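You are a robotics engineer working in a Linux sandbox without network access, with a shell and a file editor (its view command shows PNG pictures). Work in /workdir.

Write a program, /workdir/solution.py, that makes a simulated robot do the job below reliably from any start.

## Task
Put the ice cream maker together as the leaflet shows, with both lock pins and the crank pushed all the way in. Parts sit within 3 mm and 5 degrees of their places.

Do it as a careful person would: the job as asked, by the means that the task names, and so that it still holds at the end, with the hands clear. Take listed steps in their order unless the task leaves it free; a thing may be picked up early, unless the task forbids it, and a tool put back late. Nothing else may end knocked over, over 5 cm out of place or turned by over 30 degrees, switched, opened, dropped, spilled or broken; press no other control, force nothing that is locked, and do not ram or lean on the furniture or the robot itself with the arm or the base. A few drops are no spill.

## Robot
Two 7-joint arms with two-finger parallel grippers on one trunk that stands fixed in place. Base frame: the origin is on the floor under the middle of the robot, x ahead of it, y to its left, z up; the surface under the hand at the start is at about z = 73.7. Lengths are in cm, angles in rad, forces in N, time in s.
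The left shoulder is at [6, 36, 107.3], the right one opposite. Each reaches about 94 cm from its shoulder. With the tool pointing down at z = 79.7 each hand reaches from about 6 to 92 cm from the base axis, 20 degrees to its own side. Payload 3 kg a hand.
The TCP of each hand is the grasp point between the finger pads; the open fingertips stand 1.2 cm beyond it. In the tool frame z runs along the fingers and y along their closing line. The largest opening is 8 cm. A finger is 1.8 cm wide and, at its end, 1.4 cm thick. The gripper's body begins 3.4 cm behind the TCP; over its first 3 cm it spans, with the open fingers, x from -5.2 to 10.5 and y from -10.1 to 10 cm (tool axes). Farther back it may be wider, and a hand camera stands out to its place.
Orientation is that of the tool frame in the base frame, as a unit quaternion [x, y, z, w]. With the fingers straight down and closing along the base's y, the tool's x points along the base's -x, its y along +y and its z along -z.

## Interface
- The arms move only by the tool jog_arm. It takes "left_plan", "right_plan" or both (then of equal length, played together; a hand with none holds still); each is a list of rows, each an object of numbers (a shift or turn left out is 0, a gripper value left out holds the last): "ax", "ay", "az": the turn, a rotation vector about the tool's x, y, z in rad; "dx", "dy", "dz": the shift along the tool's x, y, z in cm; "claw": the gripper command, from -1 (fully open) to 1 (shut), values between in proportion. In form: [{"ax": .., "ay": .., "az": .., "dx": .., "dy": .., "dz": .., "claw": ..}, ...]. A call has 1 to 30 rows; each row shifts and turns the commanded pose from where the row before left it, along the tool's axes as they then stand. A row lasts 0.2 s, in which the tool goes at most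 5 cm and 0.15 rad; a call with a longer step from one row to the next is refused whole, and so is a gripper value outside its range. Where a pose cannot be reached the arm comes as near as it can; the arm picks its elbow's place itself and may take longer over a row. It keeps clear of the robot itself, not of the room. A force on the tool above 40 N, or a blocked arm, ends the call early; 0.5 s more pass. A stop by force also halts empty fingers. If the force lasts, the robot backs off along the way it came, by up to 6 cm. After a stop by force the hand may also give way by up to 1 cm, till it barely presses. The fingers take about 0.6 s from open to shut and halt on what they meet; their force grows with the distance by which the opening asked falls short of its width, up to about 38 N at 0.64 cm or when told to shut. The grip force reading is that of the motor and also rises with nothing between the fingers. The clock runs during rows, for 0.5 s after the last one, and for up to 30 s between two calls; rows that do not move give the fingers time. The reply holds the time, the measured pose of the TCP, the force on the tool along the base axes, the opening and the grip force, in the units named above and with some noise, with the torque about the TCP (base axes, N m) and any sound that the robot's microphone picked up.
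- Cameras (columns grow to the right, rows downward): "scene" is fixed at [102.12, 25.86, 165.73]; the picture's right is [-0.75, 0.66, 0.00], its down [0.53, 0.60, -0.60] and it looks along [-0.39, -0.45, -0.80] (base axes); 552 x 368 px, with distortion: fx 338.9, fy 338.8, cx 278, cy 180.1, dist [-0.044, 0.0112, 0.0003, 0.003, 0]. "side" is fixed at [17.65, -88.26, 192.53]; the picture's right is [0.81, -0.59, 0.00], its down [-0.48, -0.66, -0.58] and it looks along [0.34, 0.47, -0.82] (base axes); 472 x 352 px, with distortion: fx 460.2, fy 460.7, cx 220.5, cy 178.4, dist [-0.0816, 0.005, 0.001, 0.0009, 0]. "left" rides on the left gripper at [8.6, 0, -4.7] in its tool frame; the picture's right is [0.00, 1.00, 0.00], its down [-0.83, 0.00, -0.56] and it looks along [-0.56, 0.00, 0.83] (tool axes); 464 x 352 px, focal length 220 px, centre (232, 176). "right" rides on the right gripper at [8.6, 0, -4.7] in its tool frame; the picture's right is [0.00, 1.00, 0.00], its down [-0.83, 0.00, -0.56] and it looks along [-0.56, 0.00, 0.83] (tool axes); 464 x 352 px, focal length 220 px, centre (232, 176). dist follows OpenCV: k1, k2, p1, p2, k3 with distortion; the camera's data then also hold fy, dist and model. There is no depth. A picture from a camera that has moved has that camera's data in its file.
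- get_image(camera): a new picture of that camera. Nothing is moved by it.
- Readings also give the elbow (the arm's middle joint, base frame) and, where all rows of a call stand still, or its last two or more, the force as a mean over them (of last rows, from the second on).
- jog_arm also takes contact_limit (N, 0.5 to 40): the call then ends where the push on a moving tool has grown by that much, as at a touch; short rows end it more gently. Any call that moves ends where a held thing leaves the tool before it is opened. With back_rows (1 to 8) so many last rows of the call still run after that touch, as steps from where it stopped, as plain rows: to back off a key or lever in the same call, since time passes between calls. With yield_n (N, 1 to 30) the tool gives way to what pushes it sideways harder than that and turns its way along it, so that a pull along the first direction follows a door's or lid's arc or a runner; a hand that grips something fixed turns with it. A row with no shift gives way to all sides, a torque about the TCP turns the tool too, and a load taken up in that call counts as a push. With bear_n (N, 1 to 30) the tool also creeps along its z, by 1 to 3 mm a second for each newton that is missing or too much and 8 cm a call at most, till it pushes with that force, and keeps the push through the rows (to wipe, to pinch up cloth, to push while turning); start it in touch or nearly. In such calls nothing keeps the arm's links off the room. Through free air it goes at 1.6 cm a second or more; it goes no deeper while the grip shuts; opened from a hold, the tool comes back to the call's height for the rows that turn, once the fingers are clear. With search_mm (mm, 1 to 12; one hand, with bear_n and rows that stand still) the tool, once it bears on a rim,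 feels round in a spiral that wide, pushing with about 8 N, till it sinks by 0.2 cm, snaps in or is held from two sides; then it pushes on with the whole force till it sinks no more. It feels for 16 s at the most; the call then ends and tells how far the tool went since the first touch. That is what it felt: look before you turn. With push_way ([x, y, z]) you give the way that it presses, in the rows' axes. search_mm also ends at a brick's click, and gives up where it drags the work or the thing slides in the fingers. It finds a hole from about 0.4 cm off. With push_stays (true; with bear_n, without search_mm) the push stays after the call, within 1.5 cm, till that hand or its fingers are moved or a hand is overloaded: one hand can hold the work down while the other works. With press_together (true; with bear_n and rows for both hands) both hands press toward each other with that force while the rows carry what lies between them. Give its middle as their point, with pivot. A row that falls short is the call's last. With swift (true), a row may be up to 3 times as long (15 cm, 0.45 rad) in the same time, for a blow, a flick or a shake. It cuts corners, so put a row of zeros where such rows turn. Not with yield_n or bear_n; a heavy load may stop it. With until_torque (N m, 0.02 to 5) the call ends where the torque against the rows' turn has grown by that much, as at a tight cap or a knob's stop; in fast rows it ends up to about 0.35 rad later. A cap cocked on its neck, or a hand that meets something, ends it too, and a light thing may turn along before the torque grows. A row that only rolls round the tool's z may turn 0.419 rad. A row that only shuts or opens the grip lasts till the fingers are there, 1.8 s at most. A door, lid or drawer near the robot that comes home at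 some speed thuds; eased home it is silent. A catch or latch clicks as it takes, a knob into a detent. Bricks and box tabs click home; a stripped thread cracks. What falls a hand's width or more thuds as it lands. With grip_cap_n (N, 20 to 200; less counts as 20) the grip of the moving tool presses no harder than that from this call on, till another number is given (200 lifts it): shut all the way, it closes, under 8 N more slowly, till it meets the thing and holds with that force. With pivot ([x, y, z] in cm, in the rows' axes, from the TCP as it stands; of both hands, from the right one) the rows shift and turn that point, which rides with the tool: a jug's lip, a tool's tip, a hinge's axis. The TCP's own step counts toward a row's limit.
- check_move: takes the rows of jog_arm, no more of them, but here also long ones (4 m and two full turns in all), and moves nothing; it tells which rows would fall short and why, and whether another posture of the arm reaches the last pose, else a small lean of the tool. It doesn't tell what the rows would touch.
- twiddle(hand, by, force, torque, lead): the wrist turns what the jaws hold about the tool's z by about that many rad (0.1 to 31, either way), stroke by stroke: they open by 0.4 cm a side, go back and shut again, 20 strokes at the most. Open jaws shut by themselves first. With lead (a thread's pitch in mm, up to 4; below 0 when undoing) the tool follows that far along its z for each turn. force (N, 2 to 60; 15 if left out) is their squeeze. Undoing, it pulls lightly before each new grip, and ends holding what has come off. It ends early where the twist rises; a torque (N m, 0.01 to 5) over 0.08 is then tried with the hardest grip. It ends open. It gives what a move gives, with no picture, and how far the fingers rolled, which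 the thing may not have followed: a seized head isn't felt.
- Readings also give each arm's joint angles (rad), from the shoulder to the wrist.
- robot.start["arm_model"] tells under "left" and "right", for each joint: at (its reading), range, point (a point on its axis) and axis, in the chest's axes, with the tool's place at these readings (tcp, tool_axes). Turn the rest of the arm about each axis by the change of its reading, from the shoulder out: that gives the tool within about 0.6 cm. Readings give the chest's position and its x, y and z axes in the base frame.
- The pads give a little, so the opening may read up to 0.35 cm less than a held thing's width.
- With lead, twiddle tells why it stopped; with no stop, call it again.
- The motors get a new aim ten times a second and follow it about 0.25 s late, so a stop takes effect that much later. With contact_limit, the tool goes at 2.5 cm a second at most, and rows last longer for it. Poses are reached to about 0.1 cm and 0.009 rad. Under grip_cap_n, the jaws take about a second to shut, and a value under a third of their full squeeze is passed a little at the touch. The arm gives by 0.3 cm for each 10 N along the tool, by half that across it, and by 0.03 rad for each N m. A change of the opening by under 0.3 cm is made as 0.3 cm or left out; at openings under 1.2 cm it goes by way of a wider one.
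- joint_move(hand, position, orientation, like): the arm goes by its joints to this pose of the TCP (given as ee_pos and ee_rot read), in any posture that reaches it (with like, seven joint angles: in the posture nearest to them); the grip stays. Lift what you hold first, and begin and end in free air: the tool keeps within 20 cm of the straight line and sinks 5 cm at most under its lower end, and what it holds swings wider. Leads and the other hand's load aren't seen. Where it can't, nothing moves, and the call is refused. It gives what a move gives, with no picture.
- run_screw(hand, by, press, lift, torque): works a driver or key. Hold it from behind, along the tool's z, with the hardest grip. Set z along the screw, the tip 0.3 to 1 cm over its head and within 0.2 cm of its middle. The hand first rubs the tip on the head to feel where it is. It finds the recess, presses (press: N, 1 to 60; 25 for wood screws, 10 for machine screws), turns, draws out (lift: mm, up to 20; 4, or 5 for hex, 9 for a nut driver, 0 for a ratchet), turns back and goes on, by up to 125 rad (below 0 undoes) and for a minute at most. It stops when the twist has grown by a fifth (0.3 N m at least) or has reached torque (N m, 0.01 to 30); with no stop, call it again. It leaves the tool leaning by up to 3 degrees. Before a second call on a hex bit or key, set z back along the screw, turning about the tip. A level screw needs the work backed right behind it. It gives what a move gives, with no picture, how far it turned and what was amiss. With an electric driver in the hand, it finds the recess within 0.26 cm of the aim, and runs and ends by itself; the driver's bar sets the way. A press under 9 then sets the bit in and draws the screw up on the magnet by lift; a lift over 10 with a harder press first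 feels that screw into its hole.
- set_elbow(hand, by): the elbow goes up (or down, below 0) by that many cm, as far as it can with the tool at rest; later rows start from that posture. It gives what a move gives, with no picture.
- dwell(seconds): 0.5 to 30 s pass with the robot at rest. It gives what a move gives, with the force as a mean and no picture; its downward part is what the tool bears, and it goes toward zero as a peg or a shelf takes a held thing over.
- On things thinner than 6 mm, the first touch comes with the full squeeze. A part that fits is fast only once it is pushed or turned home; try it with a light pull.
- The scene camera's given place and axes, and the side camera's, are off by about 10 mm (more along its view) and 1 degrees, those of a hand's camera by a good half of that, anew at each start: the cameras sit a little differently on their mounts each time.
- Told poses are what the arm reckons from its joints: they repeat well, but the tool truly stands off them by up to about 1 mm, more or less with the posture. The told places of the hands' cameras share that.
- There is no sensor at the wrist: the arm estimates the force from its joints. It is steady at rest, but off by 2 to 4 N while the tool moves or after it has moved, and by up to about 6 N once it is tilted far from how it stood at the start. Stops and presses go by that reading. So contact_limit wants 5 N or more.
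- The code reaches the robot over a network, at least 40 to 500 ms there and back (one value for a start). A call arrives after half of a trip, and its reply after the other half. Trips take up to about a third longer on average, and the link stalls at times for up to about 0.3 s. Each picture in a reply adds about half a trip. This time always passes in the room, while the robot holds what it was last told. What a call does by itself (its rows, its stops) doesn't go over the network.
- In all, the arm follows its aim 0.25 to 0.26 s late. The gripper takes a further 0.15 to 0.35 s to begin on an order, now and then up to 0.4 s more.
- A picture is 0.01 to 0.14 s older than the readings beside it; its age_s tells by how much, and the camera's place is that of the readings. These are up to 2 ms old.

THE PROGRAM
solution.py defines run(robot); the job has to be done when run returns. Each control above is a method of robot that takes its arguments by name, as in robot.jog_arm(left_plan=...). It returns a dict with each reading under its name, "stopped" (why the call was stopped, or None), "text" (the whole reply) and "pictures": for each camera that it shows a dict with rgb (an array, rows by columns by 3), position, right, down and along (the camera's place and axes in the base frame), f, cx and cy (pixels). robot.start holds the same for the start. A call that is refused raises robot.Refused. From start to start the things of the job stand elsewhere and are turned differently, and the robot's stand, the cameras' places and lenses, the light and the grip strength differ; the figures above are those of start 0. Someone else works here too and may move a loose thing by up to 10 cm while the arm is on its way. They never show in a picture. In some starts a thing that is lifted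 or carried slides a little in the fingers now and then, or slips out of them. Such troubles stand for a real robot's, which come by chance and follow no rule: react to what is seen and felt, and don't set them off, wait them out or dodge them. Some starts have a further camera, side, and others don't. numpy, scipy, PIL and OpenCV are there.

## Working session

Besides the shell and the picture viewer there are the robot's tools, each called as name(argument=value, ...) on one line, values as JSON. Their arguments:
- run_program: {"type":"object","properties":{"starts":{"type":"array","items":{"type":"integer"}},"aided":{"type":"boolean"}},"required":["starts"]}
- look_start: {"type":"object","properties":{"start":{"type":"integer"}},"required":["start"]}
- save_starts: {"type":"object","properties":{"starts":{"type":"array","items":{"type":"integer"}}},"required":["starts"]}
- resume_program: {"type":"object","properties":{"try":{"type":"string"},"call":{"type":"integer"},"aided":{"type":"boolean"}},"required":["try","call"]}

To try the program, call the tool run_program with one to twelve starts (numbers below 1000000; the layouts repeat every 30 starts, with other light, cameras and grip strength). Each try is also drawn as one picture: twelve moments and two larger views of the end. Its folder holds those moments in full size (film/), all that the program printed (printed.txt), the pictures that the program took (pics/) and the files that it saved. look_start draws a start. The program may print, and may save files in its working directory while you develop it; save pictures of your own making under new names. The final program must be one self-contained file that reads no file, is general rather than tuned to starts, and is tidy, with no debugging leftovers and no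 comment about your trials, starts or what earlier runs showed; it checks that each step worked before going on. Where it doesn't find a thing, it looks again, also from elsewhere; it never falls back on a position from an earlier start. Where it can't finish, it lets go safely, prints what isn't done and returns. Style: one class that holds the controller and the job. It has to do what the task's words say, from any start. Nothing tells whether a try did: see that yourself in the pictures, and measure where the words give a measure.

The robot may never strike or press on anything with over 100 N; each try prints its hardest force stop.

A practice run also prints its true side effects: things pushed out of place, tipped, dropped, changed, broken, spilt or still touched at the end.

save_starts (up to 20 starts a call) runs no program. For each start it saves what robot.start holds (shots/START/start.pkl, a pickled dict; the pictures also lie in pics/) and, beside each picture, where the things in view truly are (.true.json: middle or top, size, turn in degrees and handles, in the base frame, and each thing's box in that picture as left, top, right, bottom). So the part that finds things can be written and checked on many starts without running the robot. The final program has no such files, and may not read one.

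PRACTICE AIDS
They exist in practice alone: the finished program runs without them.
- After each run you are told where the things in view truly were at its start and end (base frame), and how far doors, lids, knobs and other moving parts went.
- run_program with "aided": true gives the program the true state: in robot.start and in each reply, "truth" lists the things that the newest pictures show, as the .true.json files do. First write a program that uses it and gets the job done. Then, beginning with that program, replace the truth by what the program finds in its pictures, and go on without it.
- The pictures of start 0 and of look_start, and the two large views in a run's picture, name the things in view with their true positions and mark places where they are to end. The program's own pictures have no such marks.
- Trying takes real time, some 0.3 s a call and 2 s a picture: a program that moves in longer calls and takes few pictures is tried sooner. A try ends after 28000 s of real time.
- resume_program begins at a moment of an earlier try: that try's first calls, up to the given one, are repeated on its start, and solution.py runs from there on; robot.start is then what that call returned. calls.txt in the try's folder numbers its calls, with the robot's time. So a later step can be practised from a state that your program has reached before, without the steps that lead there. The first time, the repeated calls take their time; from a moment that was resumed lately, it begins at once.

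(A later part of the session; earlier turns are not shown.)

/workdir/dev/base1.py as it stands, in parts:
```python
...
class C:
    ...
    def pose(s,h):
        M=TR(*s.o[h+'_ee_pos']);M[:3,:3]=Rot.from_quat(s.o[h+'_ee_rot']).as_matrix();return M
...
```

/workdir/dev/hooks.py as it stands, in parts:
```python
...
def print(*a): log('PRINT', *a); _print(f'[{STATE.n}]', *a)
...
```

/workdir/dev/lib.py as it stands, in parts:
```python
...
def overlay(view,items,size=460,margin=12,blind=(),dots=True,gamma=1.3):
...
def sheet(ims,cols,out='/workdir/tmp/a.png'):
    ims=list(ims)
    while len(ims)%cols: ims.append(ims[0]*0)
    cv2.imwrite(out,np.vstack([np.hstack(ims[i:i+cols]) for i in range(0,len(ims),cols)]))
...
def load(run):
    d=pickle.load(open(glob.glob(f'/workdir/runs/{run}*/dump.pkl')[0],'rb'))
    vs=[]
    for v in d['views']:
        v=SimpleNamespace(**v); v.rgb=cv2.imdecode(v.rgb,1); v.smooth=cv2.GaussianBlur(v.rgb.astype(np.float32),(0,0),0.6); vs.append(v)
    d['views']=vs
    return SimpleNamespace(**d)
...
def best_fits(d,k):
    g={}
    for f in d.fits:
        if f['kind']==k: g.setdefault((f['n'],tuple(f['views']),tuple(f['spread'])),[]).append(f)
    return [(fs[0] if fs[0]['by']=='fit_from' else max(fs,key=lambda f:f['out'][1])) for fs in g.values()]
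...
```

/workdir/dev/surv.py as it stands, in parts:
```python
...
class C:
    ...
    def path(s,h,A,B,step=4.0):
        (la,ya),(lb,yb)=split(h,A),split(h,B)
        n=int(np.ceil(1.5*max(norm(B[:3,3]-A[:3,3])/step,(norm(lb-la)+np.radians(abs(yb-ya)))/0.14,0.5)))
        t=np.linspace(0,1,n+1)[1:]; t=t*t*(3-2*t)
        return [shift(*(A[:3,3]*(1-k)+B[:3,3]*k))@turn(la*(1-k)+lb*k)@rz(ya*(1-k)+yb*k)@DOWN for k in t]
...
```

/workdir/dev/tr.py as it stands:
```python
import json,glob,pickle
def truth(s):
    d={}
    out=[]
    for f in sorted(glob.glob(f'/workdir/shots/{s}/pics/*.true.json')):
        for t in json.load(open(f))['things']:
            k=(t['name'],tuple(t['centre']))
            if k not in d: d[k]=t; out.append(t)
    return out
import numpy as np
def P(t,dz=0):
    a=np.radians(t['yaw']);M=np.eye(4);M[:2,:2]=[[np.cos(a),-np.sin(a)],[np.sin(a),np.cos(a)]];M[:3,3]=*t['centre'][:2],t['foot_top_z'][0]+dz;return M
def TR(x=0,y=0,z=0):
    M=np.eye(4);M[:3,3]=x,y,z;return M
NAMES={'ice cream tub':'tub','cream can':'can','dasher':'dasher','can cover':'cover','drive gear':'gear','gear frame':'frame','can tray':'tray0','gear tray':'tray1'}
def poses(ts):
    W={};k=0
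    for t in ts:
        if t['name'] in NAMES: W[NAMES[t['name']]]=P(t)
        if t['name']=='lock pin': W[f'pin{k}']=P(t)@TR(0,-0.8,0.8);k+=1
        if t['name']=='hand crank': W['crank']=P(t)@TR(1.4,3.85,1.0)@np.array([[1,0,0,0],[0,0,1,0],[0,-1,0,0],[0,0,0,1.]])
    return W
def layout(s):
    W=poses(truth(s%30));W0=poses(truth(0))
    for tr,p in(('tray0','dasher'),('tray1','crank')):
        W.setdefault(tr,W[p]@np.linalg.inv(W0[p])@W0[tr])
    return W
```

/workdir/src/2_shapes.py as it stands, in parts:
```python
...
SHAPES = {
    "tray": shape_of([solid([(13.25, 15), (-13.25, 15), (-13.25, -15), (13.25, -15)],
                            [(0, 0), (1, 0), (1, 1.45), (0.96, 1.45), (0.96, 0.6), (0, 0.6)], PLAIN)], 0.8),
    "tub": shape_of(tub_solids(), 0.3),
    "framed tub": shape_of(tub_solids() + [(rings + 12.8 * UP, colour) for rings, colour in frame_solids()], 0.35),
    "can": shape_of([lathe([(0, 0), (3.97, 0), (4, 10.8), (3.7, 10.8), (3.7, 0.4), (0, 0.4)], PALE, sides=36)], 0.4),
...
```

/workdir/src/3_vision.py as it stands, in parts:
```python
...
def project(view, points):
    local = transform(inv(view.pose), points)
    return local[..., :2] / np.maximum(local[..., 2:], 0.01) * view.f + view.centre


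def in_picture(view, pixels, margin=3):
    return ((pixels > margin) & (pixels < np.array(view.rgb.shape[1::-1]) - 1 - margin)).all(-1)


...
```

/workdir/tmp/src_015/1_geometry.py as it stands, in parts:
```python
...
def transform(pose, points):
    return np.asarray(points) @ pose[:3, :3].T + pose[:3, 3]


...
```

View /workdir/tmp/a.png

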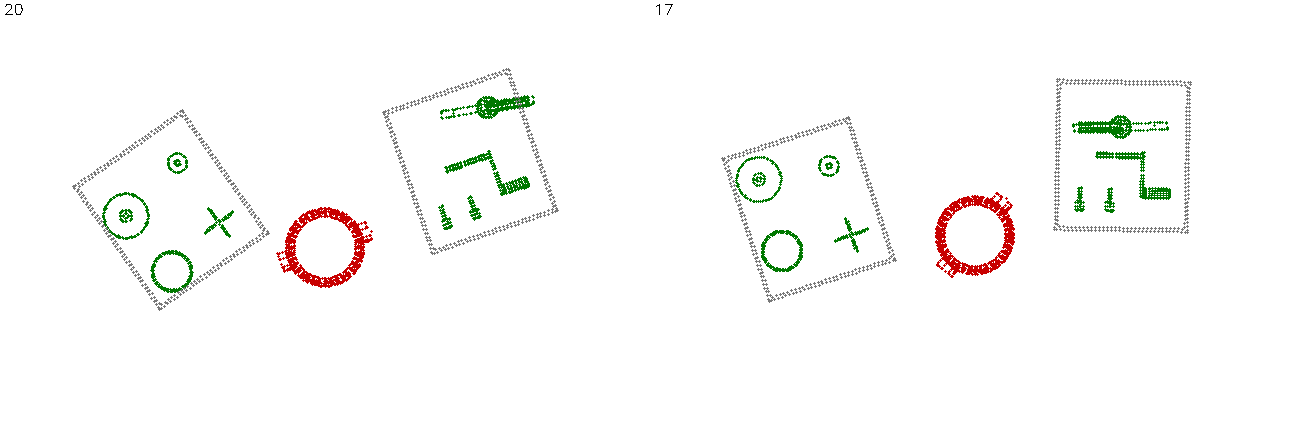

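```bash
cd /workdir/dev && export OMP_NUM_THREADS=1 OPENBLAS_NUM_THREADS=1; ls ../shots/20 ../shots/20/pics; python -c "
import json,glob
for f in glob.glob('/workdir/shots/20/**/*scene*.true.json',recursive=True):
    d=json.load(open(f))
    for t in (d if isinstance(d,list) else d['things']): print(t)
" | cut -c1-220; cat > /tmp/a.py <<'E'
import sys; sys.path.insert(0,'/workdir/dev')
from lib import *
ims=[]
for r in ('01?_start140','015_start183'):
    d=load(r); f=best_fits(d,'frame')[0]; p=f['out'][0]; print(p,d.table)
    vs=sorted([v for v in d.views if in_picture(v,project(v,transform(p,SHAPES['frame'].cloud))).all() and project(v,p[:3,3])[1]<240 and int(v.name)<256],key=lambda v:norm(v.pose[:3,3]-p[:3,3]))
    ims+=[overlay(v,[('frame',p)],size=460,dots=False,margin=40) for v in (vs[0],vs[2],vs[4])]
sheet(ims,3)
E
python /tmp/a.py
```

```text
../shots/20:
pics
start.pkl

../shots/20/pics:
000_left.json
000_left.png
000_left.true.json
000_right.json
000_right.png
000_right.true.json
000_scene.json
000_scene.png
000_scene.true.json
000_side.json
000_side.png
000_side.true.json
{'name': 'ice cream tub', 'centre': [83.5, 16.2, 81.3], 'size': [19.6, 15.2, 15.2], 'yaw': 123.0, 'tilt': 0, 'foot_top_z': [73.7, 88.9], 'box': [199, 107, 264, 193]}
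{'name': 'cream can', 'centre': [60.7, 46.8, 79.7], 'size': [8.0, 8.0, 10.8], 'yaw': 68.0, 'tilt': 0, 'foot_top_z': [74.3, 85.1], 'box': [151, 231, 203, 306]}
{'name': 'dasher', 'centre': [70.5, 37.4, 81.4], 'size': [7.0, 7.0, 14.2], 'yaw': -55.0, 'tilt': 0, 'foot_top_z': [74.3, 88.5], 'box': [173, 183, 208, 235]}
{'name': 'can cover', 'centre': [71.8, 56.0, 75.6], 'size': [8.9, 8.9, 2.5], 'yaw': -137.0, 'tilt': 0, 'foot_top_z': [74.3, 76.8], 'box': [83, 259, 133, 298]}
{'name': 'drive gear', 'centre': [82.4, 45.7, 74.9], 'size': [4.2, 4.0, 1.2], 'yaw': -55.0, 'tilt': 0, 'foot_top_z': [74.3, 75.5], 'box': [120, 218, 140, 234]}
{'name': 'gear frame', 'centre': [93.5, -16.3, 77.0], 'size': [18.6, 4.2, 5.8], 'yaw': -81.0, 'tilt': 2, 'foot_top_z': [73.7, 80.2], 'box': [275, 99, 314, 134]}
{'name': 'lock pin', 'centre': [71.7, -7.7, 75.1], 'size': [1.6, 4.8, 1.6], 'yaw': -71.0, 'tilt': 0, 'foot_top_z': [74.3, 75.9], 'box': [322, 155, 339, 163]}
{'name': 'lock pin', 'centre': [73.6, -13.4, 75.1], 'size': [1.6, 4.8, 1.6], 'yaw': -71.0, 'tilt': 0, 'foot_top_z': [74.3, 75.9], 'box': [330, 145, 347, 153]}
{'name': 'hand crank', 'centre': [79.8, -16.3, 75.3], 'size': [15.0, 9.3, 2.0], 'yaw': -71.0, 'tilt': 0, 'foot_top_z': [74.3, 76.3], 'box': [305, 126, 352, 145]}
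{'name': 'gear tray', 'centre': [82.7, -12.9, 74.5], 'size': [26.5, 30.0, 1.5], 'yaw': -71.0, 'tilt': 0, 'foot_top_z': [73.7, 75.2], 'box': [262, 109, 376, 176]}
{'name': 'can tray', 'centre': [73.0, 47.0, 75.2], 'size': [26.5, 30.0, 2.8], 'yaw': -55.0, 'tilt': 0, 'foot_top_z': [73.7, 76.6], 'box': [43, 202, 236, 321]}Traceback (most recent call last):
  File "/tmp/a.py", line 5, in <module>
    d=load(r); f=best_fits(d,'frame')[0]; p=f['out'][0]; print(p,d.table)
  File "/workdir/dev/lib.py", line 47, in load
    d=pickle.load(open(glob.glob(f'/workdir/runs/{run}*/dump.pkl')[0],'rb'))
                       ~~~~~~~~~~~~~~~~~~~~~~~~~~~~~~~~~~~~~~~~~~~^^^
IndexError: list index out of range
```

View /workdir/tmp/a.png

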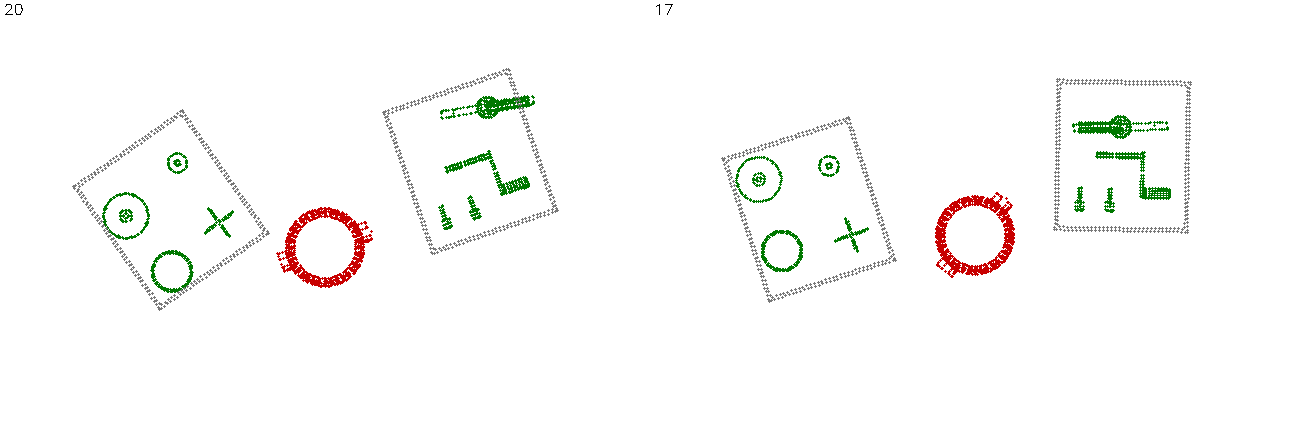

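```bash
cd /workdir && wc -l src/*.py dev/*.py && cat src/1_*.py src/2_*.py
```

```text
    74 src/1_geometry.py
   120 src/2_shapes.py
   257 src/3_vision.py
   117 src/4_parts.py
   736 src/5_job.py
    44 dev/ba.py
    49 dev/base0.py
    58 dev/base1.py
    22 dev/cam.py
    55 dev/dims.py
    38 dev/dims2.py
    12 dev/ed.py
    87 dev/exp1.py
    77 dev/exp2.py
    25 dev/exp3.py
    32 dev/geartest.py
    35 dev/geo.py
    35 dev/heldpin.py
    68 dev/hooks.py
    71 dev/lib.py
    16 dev/map.py
    16 dev/mont.py
    28 dev/plan.py
    16 dev/shares.py
    11 dev/show.py
    12 dev/slides.py
    60 dev/surv.py
    27 dev/tr.py
    21 dev/tubtest.py
  2219 total
"""Puts the hand-cranked ice cream maker together with two arms and their hand cameras.

Lengths are in cm, angles in degrees unless they are rotation vectors, and poses are 4 x 4 matrices.
"""
from itertools import combinations, product
from types import SimpleNamespace

import cv2
import numpy as np
from numpy.linalg import inv, norm
from scipy.cluster.hierarchy import fclusterdata
from scipy.ndimage import gaussian_filter1d, maximum_filter
from scipy.optimize import least_squares
from scipy.spatial import ConvexHull, cKDTree
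from scipy.spatial.transform import Rotation


# ---------------------------------------------------------------- poses

def shift(x=0.0, y=0.0, z=0.0):
    pose = np.eye(4)
    pose[:3, 3] = x, y, z
    return pose


def turn(vector):
    pose = np.eye(4)
    pose[:3, :3] = cv2.Rodrigues(np.array(vector, float))[0]
    return pose


def rx(angle):
    return turn([np.radians(angle), 0, 0])


def ry(angle):
    return turn([0, np.radians(angle), 0])


def rz(angle):
    return turn([0, 0, np.radians(angle)])


def rotvec(pose):
    return Rotation.from_matrix(pose[:3, :3]).as_rotvec()


def transform(pose, points):
    return np.asarray(points) @ pose[:3, :3].T + pose[:3, 3]


def unit(vectors):
    return vectors / np.maximum(norm(vectors, axis=-1, keepdims=True), 1e-9)


def wrap(angle):
    return (angle + 180) % 360 - 180


def heading(vector):
    return np.degrees(np.arctan2(vector[1], vector[0]))


def between(a, b):
    return np.degrees(np.arctan2(norm(np.cross(a, b)), np.dot(a, b)))


def ramp(value, zero, one):
    return np.clip((value - zero) / (one - zero), 0, 1)


SAME = np.eye(4)
DOWN = ry(180)
UP = np.array([0.0, 0.0, 1.0])


# ---------------------------------------------------------------- shapes of the things

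PLAIN, GREEN, RED, PALE, BRASS, STEEL, FOREIGN = range(7)


def solid(outline, profile, colour, pose=SAME):
    """A body made of an outline, scaled and lifted by each (scale, z) of a closed profile."""
    rings = [[(x * scale, y * scale, z) for x, y in outline] for scale, z in profile]
    return transform(pose, rings), colour


def arc(radius, angles):
    return [(radius * np.cos(a), radius * np.sin(a)) for a in np.radians(angles)]


def lathe(profile, colour, pose=SAME, sides=24):
    return solid(arc(1 + (np.pi / sides) ** 2 / 6, np.arange(sides) * 360 / sides), profile, colour, pose)


def rod(radius, start, end, colour, pose=SAME, bevels=(0.0, 0.0)):
    profile = [(0, start), (radius - bevels[0], start), (radius, start + bevels[0]),
               (radius, end - bevels[1]), (radius - bevels[1], end), (0, end)]
    return lathe(list(dict.fromkeys(profile)), colour, pose, 16)


def prism(outline, start, end, colour, pose=SAME):
    middle = np.mean(outline, axis=0)
    return solid(outline - middle, [(0, start), (1, start), (1, end), (0, end)], colour, pose @ shift(*middle))


def box(xs, ys, zs, colour, pose=SAME):
    return prism([(xs[0], ys[0]), (xs[1], ys[0]), (xs[1], ys[1]), (xs[0], ys[1])], *zs, colour, pose)


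def shape_of(solids, spacing, grain=0.0):
    """Triangles of the solids, and marks along every edge that may show as a crease or an outline.

    grain is the size of the details that the solids leave out.
    """
    triangles, colours, marks = [], [], []
    for a, colour in solids:
        b, d = np.roll(a, -1, 1), np.roll(a, -1, 0)
        c = np.roll(b, -1, 0)
        faces = np.stack([np.stack([a, b, c], 2), np.stack([a, c, d], 2)]).reshape(-1, 3, 3)
        faces = faces[norm(np.cross(faces[:, 1] - faces[:, 0], faces[:, 2] - faces[:, 0]), axis=1) > 1e-6]
        triangles.extend(faces)
        colours.extend([colour] * len(faces))
        normal = unit(np.cross(c - a, d - b))
        for end, other in ((b, np.roll(normal, 1, 0)), (d, np.roll(normal, 1, 1))):
            for p, q, one, two in zip(*(array.reshape(-1, 3) for array in (a, end, normal, other))):
                length = norm(q - p)
                if length > 0.01 and norm(np.cross(one, two)) > 0.02:
                    count = int(np.ceil(length / spacing))
                    marks.extend([*(p + (q - p) * (k + 0.5) / count), *(q - p) / length, *one, *two, length / count]
                                 for k in range(count))
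    marks, triangles = np.array(marks), np.array(triangles)
    normals = marks[:, 6:12].reshape(-1, 2, 3)
    middle = (triangles.min((0, 1)) + triangles.max((0, 1))) / 2
    return SimpleNamespace(
        triangles=triangles, colours=np.array(colours), points=marks[:, :3], tangents=marks[:, 3:6],
        normals=normals, lengths=marks[:, 12], crease=normals.prod(1).sum(1) < 0.8, middle=middle,
        radius=norm(triangles - middle, axis=2).max(), grain=grain,
        cloud=marks[np.unique(np.round(marks[:, :3] / 0.6), axis=0, return_index=True)[1], :3])


def tub_solids():
    """Origin under the middle, the label and the pin holes toward -y, the crank's side toward +x."""
    solids = [lathe([(0, 0), (6.8, 0), (7.78, 12.5), (7.15, 12.9), (6.2, 1.2), (0, 1.2)], PLAIN, sides=36),
              lathe([(7.3, 9.5), (7.6, 9.5), (7.66, 10.3), (7.3, 10.3)], PLAIN, sides=36)]
    for end in (1, -1):
        solids.append(rod(0.48, 1.5, 1.74, GREEN, shift(8.1 * end, 0, 14.0) @ rx(90)))
        solids += [box(sorted(np.multiply(xs, end)), ys, zs, GREEN) for xs, ys, zs in (
            ((6.92, 9.3), (0.77, 2.03), (12.8, 15.16)), ((6.92, 9.3), (-1.73, -0.77), (12.8, 15.16)),
            ((9.4, 9.78), (-1.73, 2.03), (12.8, 15.16)), ((7.65, 9.78), (-1.73, 2.03), (12.55, 12.8)),
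            ((7.72, 8.05), (-0.95, 0.95), (9.6, 12.5)))]
    return solids


def dasher_solids():
    """Origin at the foot; the slots of the paddles are drawn as plain patches."""
    solids = [rod(0.41, 0, 14.2, STEEL, bevels=(0.22, 0.22))]
    for side in map(rz, (0, 90, 180, 270)):
        solids.append(prism([(0, 2.3), (2.9, 2.3), (3.5, 2.9), (3.5, 9.2), (0, 9.2)], -0.15, 0.15, PALE, side @ rx(90)))
        solids += [box((1.1, 2.7), (-0.16, 0.16), (z - 0.52, z + 0.52), PLAIN, side) for z in (3.85, 5.75, 7.65)]
    return solids


def frame_solids():
    """Origin between the feet, the tube toward +x."""
    return [box((-9.3, 9.3), (-0.7, 0.7), (2.4, 3.38), GREEN),
            box((6.9, 9.3), (-0.7, 0.7), (0, 2.4), GREEN), box((-9.3, -6.9), (-0.7, 0.7), (0, 2.4), GREEN),
            lathe([(0, 2.4), (2.08, 2.4), (2.08, 5.1), (1.9, 5.4), (1.3, 5.7), (0, 5.8)], GREEN),
            lathe([(0.7, 0), (1, 0), (1, 8.25), (0.7, 8.25)], GREEN, shift(z=4.4) @ ry(90))]


def crank_solids():
    """Origin where the shaft, which points toward -x, meets the arm, which hangs toward -z."""
    section = [(0.12, -0.75), (0.52, -0.75), (0.64, -0.6), (0.64, 0.6), (0.52, 0.75), (0.12, 0.75), (0, 0.6), (0, -0.6)]
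    return [rod(0.5, -8.95, 0.3, STEEL, ry(90), (0.2, 0)), prism(section, -8.22, 0.72, GREEN),
            rod(1.0, 0.75, 6.1, RED, shift(z=-7.5) @ ry(90), (0.28, 0.32))]


SHAPES = {
    "tray": shape_of([solid([(13.25, 15), (-13.25, 15), (-13.25, -15), (13.25, -15)],
                            [(0, 0), (1, 0), (1, 1.45), (0.96, 1.45), (0.96, 0.6), (0, 0.6)], PLAIN)], 0.8),
    "tub": shape_of(tub_solids(), 0.3),
    "framed tub": shape_of(tub_solids() + [(rings + 12.8 * UP, colour) for rings, colour in frame_solids()], 0.35),
    "can": shape_of([lathe([(0, 0), (3.97, 0), (4, 10.8), (3.7, 10.8), (3.7, 0.4), (0, 0.4)], PALE, sides=36)], 0.4),
    "dasher": shape_of(dasher_solids(), 0.4),
    "cover": shape_of([lathe([(0.47, 0), (4.44, 0), (4.44, 1.02), (4.28, 1.2), (1.2, 1.2), (1.2, 2.5), (0.47, 2.5)],
                             PALE, sides=36)], 0.3),
    "gear": shape_of([lathe([(0.47, 0), (1.9, 0), (1.9, 1.2), (0.6, 1.2), (0.47, 1.05)], BRASS, sides=36)], 0.25, 0.2),
    "frame": shape_of(frame_solids(), 0.35),
    "pin": shape_of([rod(0.8, -1.6, 0, RED, rx(-90), (0.19, 0)), rod(0.3, -0.3, 3.2, STEEL, rx(-90), (0, 0.22))], 0.15),
    "crank": shape_of(crank_solids(), 0.3),
}
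FINGER = shape_of([box((-0.95, 0.95), (0, 1.5), (-0.65, 1.1), PLAIN),
                   prism([(0.8, -0.5), (1.8, -3.4), (3.3, -3.4), (1.7, -0.5)], -1.1, 1.1, PLAIN, ry(90) @ rz(90))], 1.0)
```

```bash
cd /workdir && cat src/3_*.py
```

```text
# ---------------------------------------------------------------- seeing

MOUNT = shift(8.6, 0, -4.7) @ ry(-34.28) @ rz(90)
# By colour: how far its edges are where they seem, and how surely it shows (metal mirrors the room).
EDGE_WEIGHT = np.array([0.3, 1, 1, 1, 1, 0.3, 0])
TINT_WEIGHT = np.array([0, 0.9, 0.9, 0.35, 0.3, 0, 0])


def smoothed(rgb):
    return cv2.GaussianBlur(rgb.astype(np.float32), (0, 0), 0.6)


def make_view(picture, opening, correction=SAME):
    """A hand camera's picture with its pose, the tool's pose and the fingers that stand in it."""
    told = shift(*picture["position"])
    told[:3, :3] = Rotation.from_matrix(np.array([picture[k] for k in ("right", "down", "along")]).T).as_matrix()
    tool = told @ inv(MOUNT)
    rgb = np.ascontiguousarray(picture["rgb"], np.uint8)
    return SimpleNamespace(
        rgb=rgb, smooth=smoothed(rgb), told=told, tool=tool,
        pose=told @ correction, f=picture["f"], centre=np.array([picture["cx"], picture["cy"]]) - 0.5,
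        blind=np.concatenate([transform(tool @ rz(a) @ shift(y=opening / 2), FINGER.triangles) for a in (0, 180)]))


def shrunk(view, factor):
    if factor <= 1:
        return view
    rgb = cv2.resize(view.rgb, None, fx=1 / factor, fy=1 / factor, interpolation=cv2.INTER_AREA)
    return SimpleNamespace(**dict(vars(view), rgb=rgb, smooth=smoothed(rgb), f=view.f / factor,
                                  centre=(view.centre + 0.5) / factor - 0.5))


def project(view, points):
    local = transform(inv(view.pose), points)
    return local[..., :2] / np.maximum(local[..., 2:], 0.01) * view.f + view.centre


def in_picture(view, pixels, margin=3):
    return ((pixels > margin) & (pixels < np.array(view.rgb.shape[1::-1]) - 1 - margin)).all(-1)


def sample(image, pixels, mode=cv2.INTER_LINEAR):
    return cv2.remap(image, pixels.astype(np.float32), None, mode, borderMode=cv2.BORDER_REPLICATE)


def open_mask(view):
    """1 where the picture shows the room rather than the fingers."""
    mask = np.ones(view.rgb.shape[:2], np.uint8)
    for corners in project(view, view.blind):
        cv2.fillConvexPoly(mask, np.round(corners).astype(np.int32), 0)
    return cv2.erode(mask, np.ones((7, 7), np.uint8), borderValue=0)


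def tints(rgb):
    """How much each pixel looks like each of the colours, from 0 to 1."""
    r, g, b = np.moveaxis(rgb, -1, 0)
    green = ramp((g - r) / (g + r + 20), -0.01, 0.1)
    red = ramp((r - 2 * g + b) / (r + 30), 0.14, 0.3)
    pale = ramp((r - b) / (r + b + 10), 0.26, 0.12) * ramp(g, 25, 60) * (1 - green)
    brass = ramp((g - b) / (g + b + 20), 0.2, 0.36) * (1 - green) * (1 - red)
    return np.stack([0 * r, green, red, pale, brass, pale, 0 * r], -1)


def match_features(views):
    """Rows of two views' numbers and the directions, each in its camera, of a spot that both show."""
    sift, found, rows = cv2.SIFT_create(contrastThreshold=0.01, enable_precise_upscale=True), [], []
    for view in views:
        mask = cv2.erode(open_mask(view), np.ones((31, 31), np.uint8))
        keys, codes = sift.detectAndCompute(cv2.cvtColor(view.rgb, cv2.COLOR_RGB2GRAY), mask)
        small = np.array([key.size < 8 for key in keys])
        rays = np.array([[*(key.pt - view.centre) / view.f, 1] for key in keys])
        found.append((rays[small], np.sqrt(codes / codes.sum(1, keepdims=True))[small]))
    for i, j in combinations(range(len(views)), 2):
        rows += [[i, j, *found[i][0][best.queryIdx], *found[j][0][best.trainIdx]]
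                 for best, second in cv2.BFMatcher().knnMatch(found[i][1], found[j][1], k=2)
                 if best.distance < 0.7 * second.distance]
    return np.array(rows)


def calibrate(views):
    """How the camera truly sits against its told pose, and the spots of the room that showed this."""
    told, matches = np.array([view.told for view in views]), match_features(views)

    def rays(x, rows):
        poses = told @ shift(*x[:3]) @ turn(x[3:])
        one, two = poses[rows[:, 0].astype(int)], poses[rows[:, 1].astype(int)]
        return (one[:, :3, 3], two[:, :3, 3] - one[:, :3, 3],
                unit(np.einsum("nij,nj->ni", one[:, :3, :3], rows[:, 2:5])),
                unit(np.einsum("nij,nj->ni", two[:, :3, :3], rows[:, 5:8])))

    def misses(x, rows):
        _, base, a, b = rays(x, rows)
        across_a, across_b = np.cross(base, a), np.cross(base, b)
        return views[0].f * (a * across_b).sum(1) / np.hypot(norm(across_a, axis=1), norm(across_b, axis=1))

    x = np.zeros(6)
    for gate, scale in ((20, 3), (5, 1), (1.5, 0.3)):
        x = least_squares(misses, x, args=(matches[abs(misses(x, matches)) < gate],),
                          loss="cauchy", f_scale=scale, x_scale="jac").x
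    origin, base, a, b = rays(x, matches[abs(misses(x, matches)) < 0.5])
    across = np.cross(a, b)
    depth = (np.cross(base, b) * across).sum(1) / (across ** 2).sum(1)
    return shift(*x[:3]) @ turn(x[3:]), (origin + a * depth[:, None])[(norm(across, axis=1) > 0.15) & (depth > 10)]


def first_hits(triangles, points):
    """For rays from the origin to points: the point's distance over that of the first triangle met, and which."""
    a, b, c = np.moveaxis(triangles, 1, 0)
    volume = (a * np.cross(b, c)).sum(1)
    front = np.flatnonzero(volume < -1e-7)
    shares = [points.astype(np.float32) @ (np.cross(p[front], q[front]) / volume[front, None]).astype(np.float32).T
              for p, q in ((b, c), (c, a), (a, b))]
    nearness = sum(shares) * (np.minimum.reduce(shares) > -1e-5)
    return nearness.max(1), front[nearness.argmax(1)]


def visible_marks(shape, pose, eye, blind):
    """The marks that an eye sees of a shape, with the colours on their two sides and their weights."""
    points = transform(pose, shape.points) - eye
    facing = np.einsum("nkj,nj->nk", shape.normals @ pose[:3, :3].T, points) < 0
    outline = facing[:, 0] != facing[:, 1]
    kept = np.flatnonzero(outline | (shape.crease & facing[:, 0]))
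    triangles = np.concatenate([transform(pose, shape.triangles), blind]) - eye
    colours = np.concatenate([shape.colours, np.full(len(blind), FOREIGN)])
    distance = norm(points, axis=1)
    kept = kept[(first_hits(triangles, points[kept])[0] - 1) * distance[kept] < 0.05]
    tangents = shape.tangents[kept] @ pose[:3, :3].T
    across = np.cross(unit(points[kept]), tangents)
    sides = []
    for sign in (-1, 1):
        nearness, which = first_hits(triangles, points[kept] + sign * unit(across) * distance[kept, None] / 220)
        sides.append(np.where(nearness > 0, colours[which], PLAIN))
    weights = shape.lengths[kept] * norm(across, axis=1) * EDGE_WEIGHT[np.array(sides)].max(0)
    weights *= np.where(sides[0] != sides[1], 1, np.where(outline[kept], 0.7, 0.4))
    return points[kept] + eye, tangents, np.transpose(sides), weights


def measure_edges(shape, pose, view, blind, offsets):
    """For each mark seen: its place, its pixels per cm of motion, its weight and the edge strength across it."""
    points, tangents, sides, weights = visible_marks(shape, pose, view.pose[:3, 3], np.concatenate([view.blind, *blind]))
    seen = in_picture(view, project(view, points)) & (weights > 0)
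    if not seen.any():
        return None
    points, tangents, sides, weights = points[seen], tangents[seen], sides[seen], weights[seen]
    pixels = project(view, points)
    along = unit(project(view, points + 0.01 * tangents) - pixels)
    across = along[:, ::-1] * [-1, 1]
    gains = np.stack([((project(view, points + step) - pixels) * across).sum(1) * 100 for step in np.eye(3) / 100], 1)
    line = pixels[:, None] + offsets[:, None] * across[:, None]

    def band(aside, ahead):
        return sample(view.smooth, line + (aside * across + ahead * along)[:, None], cv2.INTER_CUBIC).clip(0)

    a, b, c, d = band(-0.7, -0.9), band(-0.7, 0.9), band(0.7, -0.9), band(0.7, 0.9)
    step, slant = norm(c + d - a - b, axis=2) / 2.8, norm(b + d - a - c, axis=2) / 3.6
    trust = step ** 2 / (step ** 2 + (3 * slant) ** 2 + (2.5 + 0.015 * norm(a + d, axis=2)) ** 2)
    before, after = tints(band(-1.5, 0)), tints(band(1.5, 0))
    rows = np.arange(len(points))
    for colour, inside, outside in ((sides[:, 0], before, after), (sides[:, 1], after, before)):
        bounded = (sides[:, 0] != sides[:, 1]) & (sides.max(1) != FOREIGN)
        likeness = ramp(inside[rows, :, colour] - 0.6 * outside[rows, :, colour] * bounded[:, None], 0, 0.6)
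        trust *= 1 - TINT_WEIGHT[colour, None] * (1 - likeness)
    return points, gains, weights * np.minimum(norm(gains, axis=1), 12), step, trust


def fit(shape, pose, views, axes, spread, blind=(), reach=8):
    """Moves a shape till its edges lie on those in the views.

    spread tells how far it may be off along and (in degrees) about the given axes, reach how many pixels.
    Gives the pose and the share of its edges that the views confirm.
    """
    views = [shrunk(view, shape.grain * view.f / norm((view.pose - pose)[:3, 3])) for view in views]
    spread = np.r_[spread[:3], np.radians(spread[3:])]
    local, x, share = inv(axes) @ pose, np.zeros(6), 0.0
    dice = np.random.default_rng(0)
    for width in (reach, (reach + 3) / 2, 3, 2.5):
        offsets = np.arange(-width, width + 0.1, 0.5)
        found = [edges for edges in (measure_edges(shape, pose, view, blind, offsets) for view in views) if edges]
        if not found:
            return pose, 0.0
        points, gains, weights, step, trust = map(np.concatenate, zip(*found))
        gains = gains @ axes[:3, :3]
        slope = np.c_[gains, np.cross(transform(inv(axes), points) - x[:3], gains)] * spread
        left, mid, right = step[:, :-2], step[:, 1:-1], step[:, 2:]
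        peaks = trust[:, 1:-1] * ((mid > left) & (mid >= right))
        places = offsets[1:-1] + 0.25 * ((right - left) / np.maximum(2 * mid - left - right, 1e-6)).clip(-1, 1)
        prior, change = x / spread, np.zeros(6)
        if width > 3:
            table = np.pad(gaussian_filter1d(peaks, 1.8, axis=1, mode="constant"), ((0, 0), (1, 1))) * 4.5
            stiffness = slope.T @ (slope * weights[:, None]) / weights.sum()
            for pixels in (width / 2, width / 3, width / 5, 0.7):
                trials = dice.multivariate_normal(change, inv(np.eye(6) + 2 * stiffness / pixels ** 2), 250)
                trials[0] = change
                cells = np.round((slope @ trials.T + width) * 2).astype(int).clip(0, len(offsets) - 1)
                merit = weights @ np.take_along_axis(table, cells, 1) / weights.sum()
                change = trials[np.argmax(merit - 0.004 * ((prior + trials) ** 2).sum(1))]
        for blur in (1.0, 1.0, 0.8, 0.8, 0.6, 0.6, 0.5, 0.5, 0.5):
            misses = places - (slope @ change)[:, None]
            belief = peaks * np.exp(-0.5 * (misses / blur) ** 2)
            belief *= (weights / (belief.sum(1) + 0.25))[:, None]
            change = np.linalg.solve(slope.T @ (slope * belief.sum(1)[:, None]) + 6 * np.eye(6),
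                                     slope.T @ (belief * places).sum(1) - 6 * prior)
        share = weights @ (peaks * np.exp(-0.5 * misses ** 2)).max(1) / (weights.sum() + 10)
        x += change * spread
        pose = axes @ shift(*x[:3]) @ turn(x[3:]) @ local
    return pose, share


def plan_layer(views, masks, grid, height):
    """The views laid on a level grid at a height: mean edge strength in eight directions, then mean tints."""
    total, count = 0, np.float32(0.5)
    directions = np.float32(arc(1, np.arange(8) * 45))
    for view, mask in zip(views, masks):
        pixels = project(view, grid + height * UP)
        seen = sample(mask, pixels).astype(np.float32)[..., None]
        image = sample(view.smooth, pixels)
        dx, dy = (cv2.Sobel(np.log(image + 30), -1, *order) / 8 for order in ((0, 1), (1, 0)))
        edge = np.stack([(dx * dx - dy * dy).sum(2), 2 * (dx * dy).sum(2)], 2)
        edge /= norm(edge, axis=2, keepdims=True) + 0.06 ** 2
        total += seen * np.concatenate([cv2.GaussianBlur(edge, (0, 0), 0.6) @ directions.T, tints(image)], 2)
        count = count + seen
    return np.ascontiguousarray(np.moveaxis(total / count, 2, 0))


def search(shape, rest, period, views, low, high, count):
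    """Likely poses of a shape that lies as in the pose rest, turned any way, between two corners of the table."""
    cell = max(0.25, shape.radius / 40)
    rest = shift(*-transform(rest, shape.middle)[:2]) @ rest
    points, tangents, sides, weights = visible_marks(shape, rest, rest[2, 3] * UP + [0.01, 0.02, 80], np.zeros((0, 3, 3)))
    chosen = np.searchsorted(np.cumsum(weights) / weights.sum(), (np.arange(120) + 0.5) / 120)
    border = int(shape.radius / cell) + 4
    xs, ys = (np.arange(a - border * cell, b + border * cell, cell) for a, b in zip(low, high))
    grid = np.stack([*np.meshgrid(xs, ys, indexing="ij"), np.zeros((len(xs), len(ys)))], 2)
    masks = [open_mask(view) for view in views]
    heights = np.round(points[:, 2] * 2) / 2
    layers = {height: plan_layer(views, masks, grid, height) for height in set(heights[chosen])}

    def window(layer, point):
        i, j = np.round(point[:2] / cell).astype(int) + border
        return layer[i:i + len(xs) - 2 * border, j:j + len(ys) - 2 * border]

    yaws = np.arange(0, period or 1, min(12, np.degrees(1.5 * cell / shape.radius)))
    scores = np.zeros((len(yaws), len(xs) - 2 * border, len(ys) - 2 * border), np.float32)
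    for score, yaw in zip(scores, yaws):
        spots, normals = transform(rz(yaw), points[chosen]), transform(rz(yaw - 90), unit(tangents[chosen] * [1, 1, 0]))
        for spot, normal, (before, after), height in zip(spots, normals, sides[chosen], heights[chosen]):
            score += window(layers[height][round(heading(normal) / 22.5) % 8], spot)
            for colour, other, aside in ((before, after, -0.3 * normal), (after, before, 0.3 * normal)):
                if colour != PLAIN:
                    score += 0.5 * window(layers[height][8 + colour], spot + aside)
                    if other != colour:
                        score -= 0.3 * window(layers[height][8 + colour], spot - 2 * aside)
    best = scores.max(0)
    tops = sorted(zip(*np.nonzero(best == maximum_filter(best, 7))), key=lambda top: -best[top])[:count]
    return [shift(xs[i + border], ys[j + border]) @ rz(yaws[scores[:, i, j].argmax()]) @ rest for i, j in tops]
```

```bash
cd /workdir && cat src/4_*.py
```

```text
# ---------------------------------------------------------------- the hand, and how each part is taken and fitted

SIDE = {"left": 1, "right": -1}
OTHER = {"left": "right", "right": "left"}
TRAY = {"left": "tray 1", "right": "tray 2"}
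# The hand behind the fingers, as boxes in the tool frame: body, plug, camera, its strut, wrist.
HAND_BOXES = np.array([[(-2.3, 2.3), (-10.2, 10.2), (-11, -3.4)], [(-5.2, 0), (-1.6, 1.6), (-7.8, -4.3)],
                       [(7, 10.5), (-1.7, 1.7), (-8, -4.4)], [(0, 8), (-1.2, 1.2), (-10, -6.5)],
                       [(-5, 5), (-10, 5), (-24, -11)]])
HAND_CORNERS = np.array([corner for sides in HAND_BOXES for corner in product(*sides)])
HAND_CLOUD = np.array([point for sides in HAND_BOXES
                       for point in product(*(np.linspace(a, b, int((b - a) / 2) + 2) for a, b in sides))])
FINGER_BOX = np.array([[(-0.95, 0.95), (0, 1.45), (-3.4, 1.2)]])
FINGER_FLARE = 0.58
FREE_HEIGHT = 21.5


def box_distance(boxes, points):
    outside = np.maximum(boxes[:, None, :, 0] - points, points - boxes[:, None, :, 1])
    return norm(outside.clip(0), axis=2).min(initial=99)


def pointing(yaw=0, pitch=0):
    """The tool down with its camera looking along yaw, then swung by pitch to point that way too."""
    return rz(yaw) @ ry(-pitch) @ DOWN


def tip_drop(pitch):
    """How far the lowest edge of pitched fingertips lies under the TCP."""
    return 1.2 * np.cos(np.radians(pitch)) + 0.9 * abs(np.sin(np.radians(pitch)))


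def looking(point, yaw, slant, distance, roll=0):
    """The tool pose from which the hand's camera looks at a point."""
    return shift(*point) @ rz(yaw) @ ry(180 - slant) @ rz(90 + roll) @ shift(z=-distance) @ inv(MOUNT)


def touching(point, yaw, pitches, swings=(0,)):
    """Tool poses whose shut fingertips meet an upright face at a point, coming along yaw."""
    return [shift(*point) @ rz(yaw) @ rx(swing) @ pointing(0, pitch) @ shift(0.9, 0, -1.2) @ rz(flip)
            for pitch, swing, flip in product(pitches, swings, (0, 180))]


def grips(poses, width, opening, cost=0.0, guesses=()):
    """Tool poses in a part's frame, each also with the hand turned round; guesses are ways it may then settle."""
    return [SimpleNamespace(pose=pose @ rz(flip), width=width, opening=opening, cost=cost, guesses=list(guesses))
            for pose, flip in product(poses, HALVES)]


# A grip that costs this much only serves to fetch a part, which is then taken anew.
FETCH = 25
ROUND = range(0, 360, 30)
HALVES = (0, 180)
PITCHES = (0, -10, 10, -20, 20, -30, 30, -40, 40)
GRIPS = {
    "tub": grips([rz(a) @ shift(0, 7.25, z) @ DOWN for a, z in product(range(0, 360, 15), (11.6, 12.9))
                  if abs(a % 180 - 90) > 25], 1.0, 3.2),
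    "framed tub": grips([shift(z=17) @ DOWN], 4.1, 7),
    "can": grips([rz(a) @ shift(0, 3.85, 10.1) @ pointing(0, p) for a, p in product(ROUND, PITCHES)], 0.38, 2)
    + grips([rz(a) @ shift(0, 3.85, 10.4) @ pointing(0, p) for a, p in product(HALVES, (-62, -50, 50, 62))], 0.38, 2, FETCH),
    "dasher": grips([shift(z=13) @ pointing(a, p) for a, p in product((0, 45, 90, 135), PITCHES)], 0.8, 4)
    + grips([shift(z=1.1) @ pointing(a, p) for a, p in product((45, 135, 225, 315), (90, 105, 120))], 0.8, 3, FETCH),
    "cover": grips([shift(z=1.42 + tip_drop(p)) @ pointing(a, p) for a, p in product(ROUND[:6], PITCHES)], 2.3, 5),
    "gear": grips([shift(z=0.2 + tip_drop(p)) @ pointing(a, p) for a, p in product(ROUND[:6], PITCHES)], 4.0, 6.5),
    "frame": grips([shift(z=4.2) @ pointing(a, p) for a, p in product((0, -25, 25), PITCHES)], 4.1, 7)
    + grips([rz(a) @ shift(0, -short, 4.1) @ rx(roll) @ DOWN for a, short, roll in product(HALVES, (0.7, 1.4), (20, 25, 30))],
            4.5, 8, 6, [rx(roll) for roll in range(-32, 33, 4)])
    + grips([rz(a) @ shift(x, -1.1, 1.6) @ pointing(90, p) for a, x, p in product(HALVES, (-8.1, 8.1), (35, 42))], 2.4, 4.2, FETCH)
    + grips([rz(a) @ shift(x, 0, z) @ rx(90) @ pointing(0, p)
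             for (a, x, z), p in product(((0, -8.1, 1.7), (180, 8.1, 1.7)), PITCHES[:7])], 3.38, 5.5, FETCH),
    "pin": grips([shift(0, -1.5, tip_drop(p) - 0.72) @ pointing(90, p) for p in (0, 10, 15, 20, 25, 30, 40)], 1.5, 3.2)
    + grips([shift(0, y, tip_drop(p) - 0.6) @ pointing(90, p) for y, p in product((-1.4, -0.8, -0.2), PITCHES)], 1.5, 2.4, FETCH)
    + grips([shift(0, 0.8, tip_drop(p) - 0.6) @ pointing(0, p) for p in PITCHES], 4.7, 6, FETCH + 2),
    "crank": grips([rx(90 * side) @ shift(0.32, -1.75 * side, tip_drop(p) - 0.85) @ pointing(90, p)
                    for side, p in product((1, -1), PITCHES)], 0.72, 2.2),
}
# How a thing may lie on a level top, as it should first, and by what turn about the upright it looks the same (0: by any).
RESTS = {
    "tray": [(SAME, 180)],
    "tub": [(SAME, 180)],
    "can": [(SAME, 0), (shift(z=4) @ ry(90), 360)],
    "dasher": [(SAME, 90), (shift(z=2.58) @ ry(90) @ rz(45), 360)],
    "cover": [(SAME, 0)],
    "gear": [(SAME, 0)],
    "frame": [(SAME, 360), *((shift(z=2.08) @ ry(7) @ rx(side), 360) for side in (90, -90))],
    "pin": [(shift(z=0.8), 360)],
    "crank": [(shift(z=1) @ rx(side), 360) for side in (-90, 90)],
}


def step(hand, seat, turns, way, run, braces=None, presses=None):
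    """A step of the leaflet: the seat in the tub's frame, the turns that the part may have there, the way
    it goes in, the length over which it is guided, and where the other hand holds the tub against it."""
    return SimpleNamespace(hand=hand, seat=seat, turns=turns, way=np.array(way, float), run=run, braces=braces, presses=presses)


STEPS = {
    "can": step("left", shift(z=1.2), ROUND, -UP, 11.7),
    "dasher": step("left", shift(z=1.6), (0, 90, 180, 270), -UP, 10.4),
    "cover": step("left", shift(z=11.2), ROUND, -UP, 4.6),
    "gear": step("left", shift(z=13.7), ROUND, -UP, 2.1),
    "frame": step("right", shift(z=12.8), (0,), -UP, 2.4),
    "pin 1": step("right", shift(8.1, -1.75, 13.9), range(0, 360, 15), (0, 1, 0), 3.2,
                  touching((8.1, 2.1, 14.4), -90, (35, 45, 55), (0, 8, 15)), touching((0, -1.6, 0), 90, (35, 45))),
    "pin 2": step("right", shift(-8.1, -1.75, 13.9), range(0, 360, 15), (0, 1, 0), 3.2,
                  touching((-8.1, 2.1, 14.4), -90, (35, 45, 55), (0, 15, 30)), touching((0, -1.6, 0), 90, (35, 45))),
    "crank": step("right", shift(10.9, 0, 17.2), (60, 75, 90, 270, 285, 300), (-1, 0, 0), 6.3,
                  touching((-9.85, 0, 14.5), 0, (25, 40), (-20, 0, 20)), touching((0.64, 0, 0), 180, (30,), (-20, 0, 20))),
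}
# Tool poses, about the crank's handle, whose parted fingers lead it round.
FORKS = [shift(x=5.2, z=0.3) @ rx(swing) @ pointing(180, pitch) for pitch, swing in product((20, 30), (-25, 0, 25))]


def kind_of(name):
    return name.split()[0]
```

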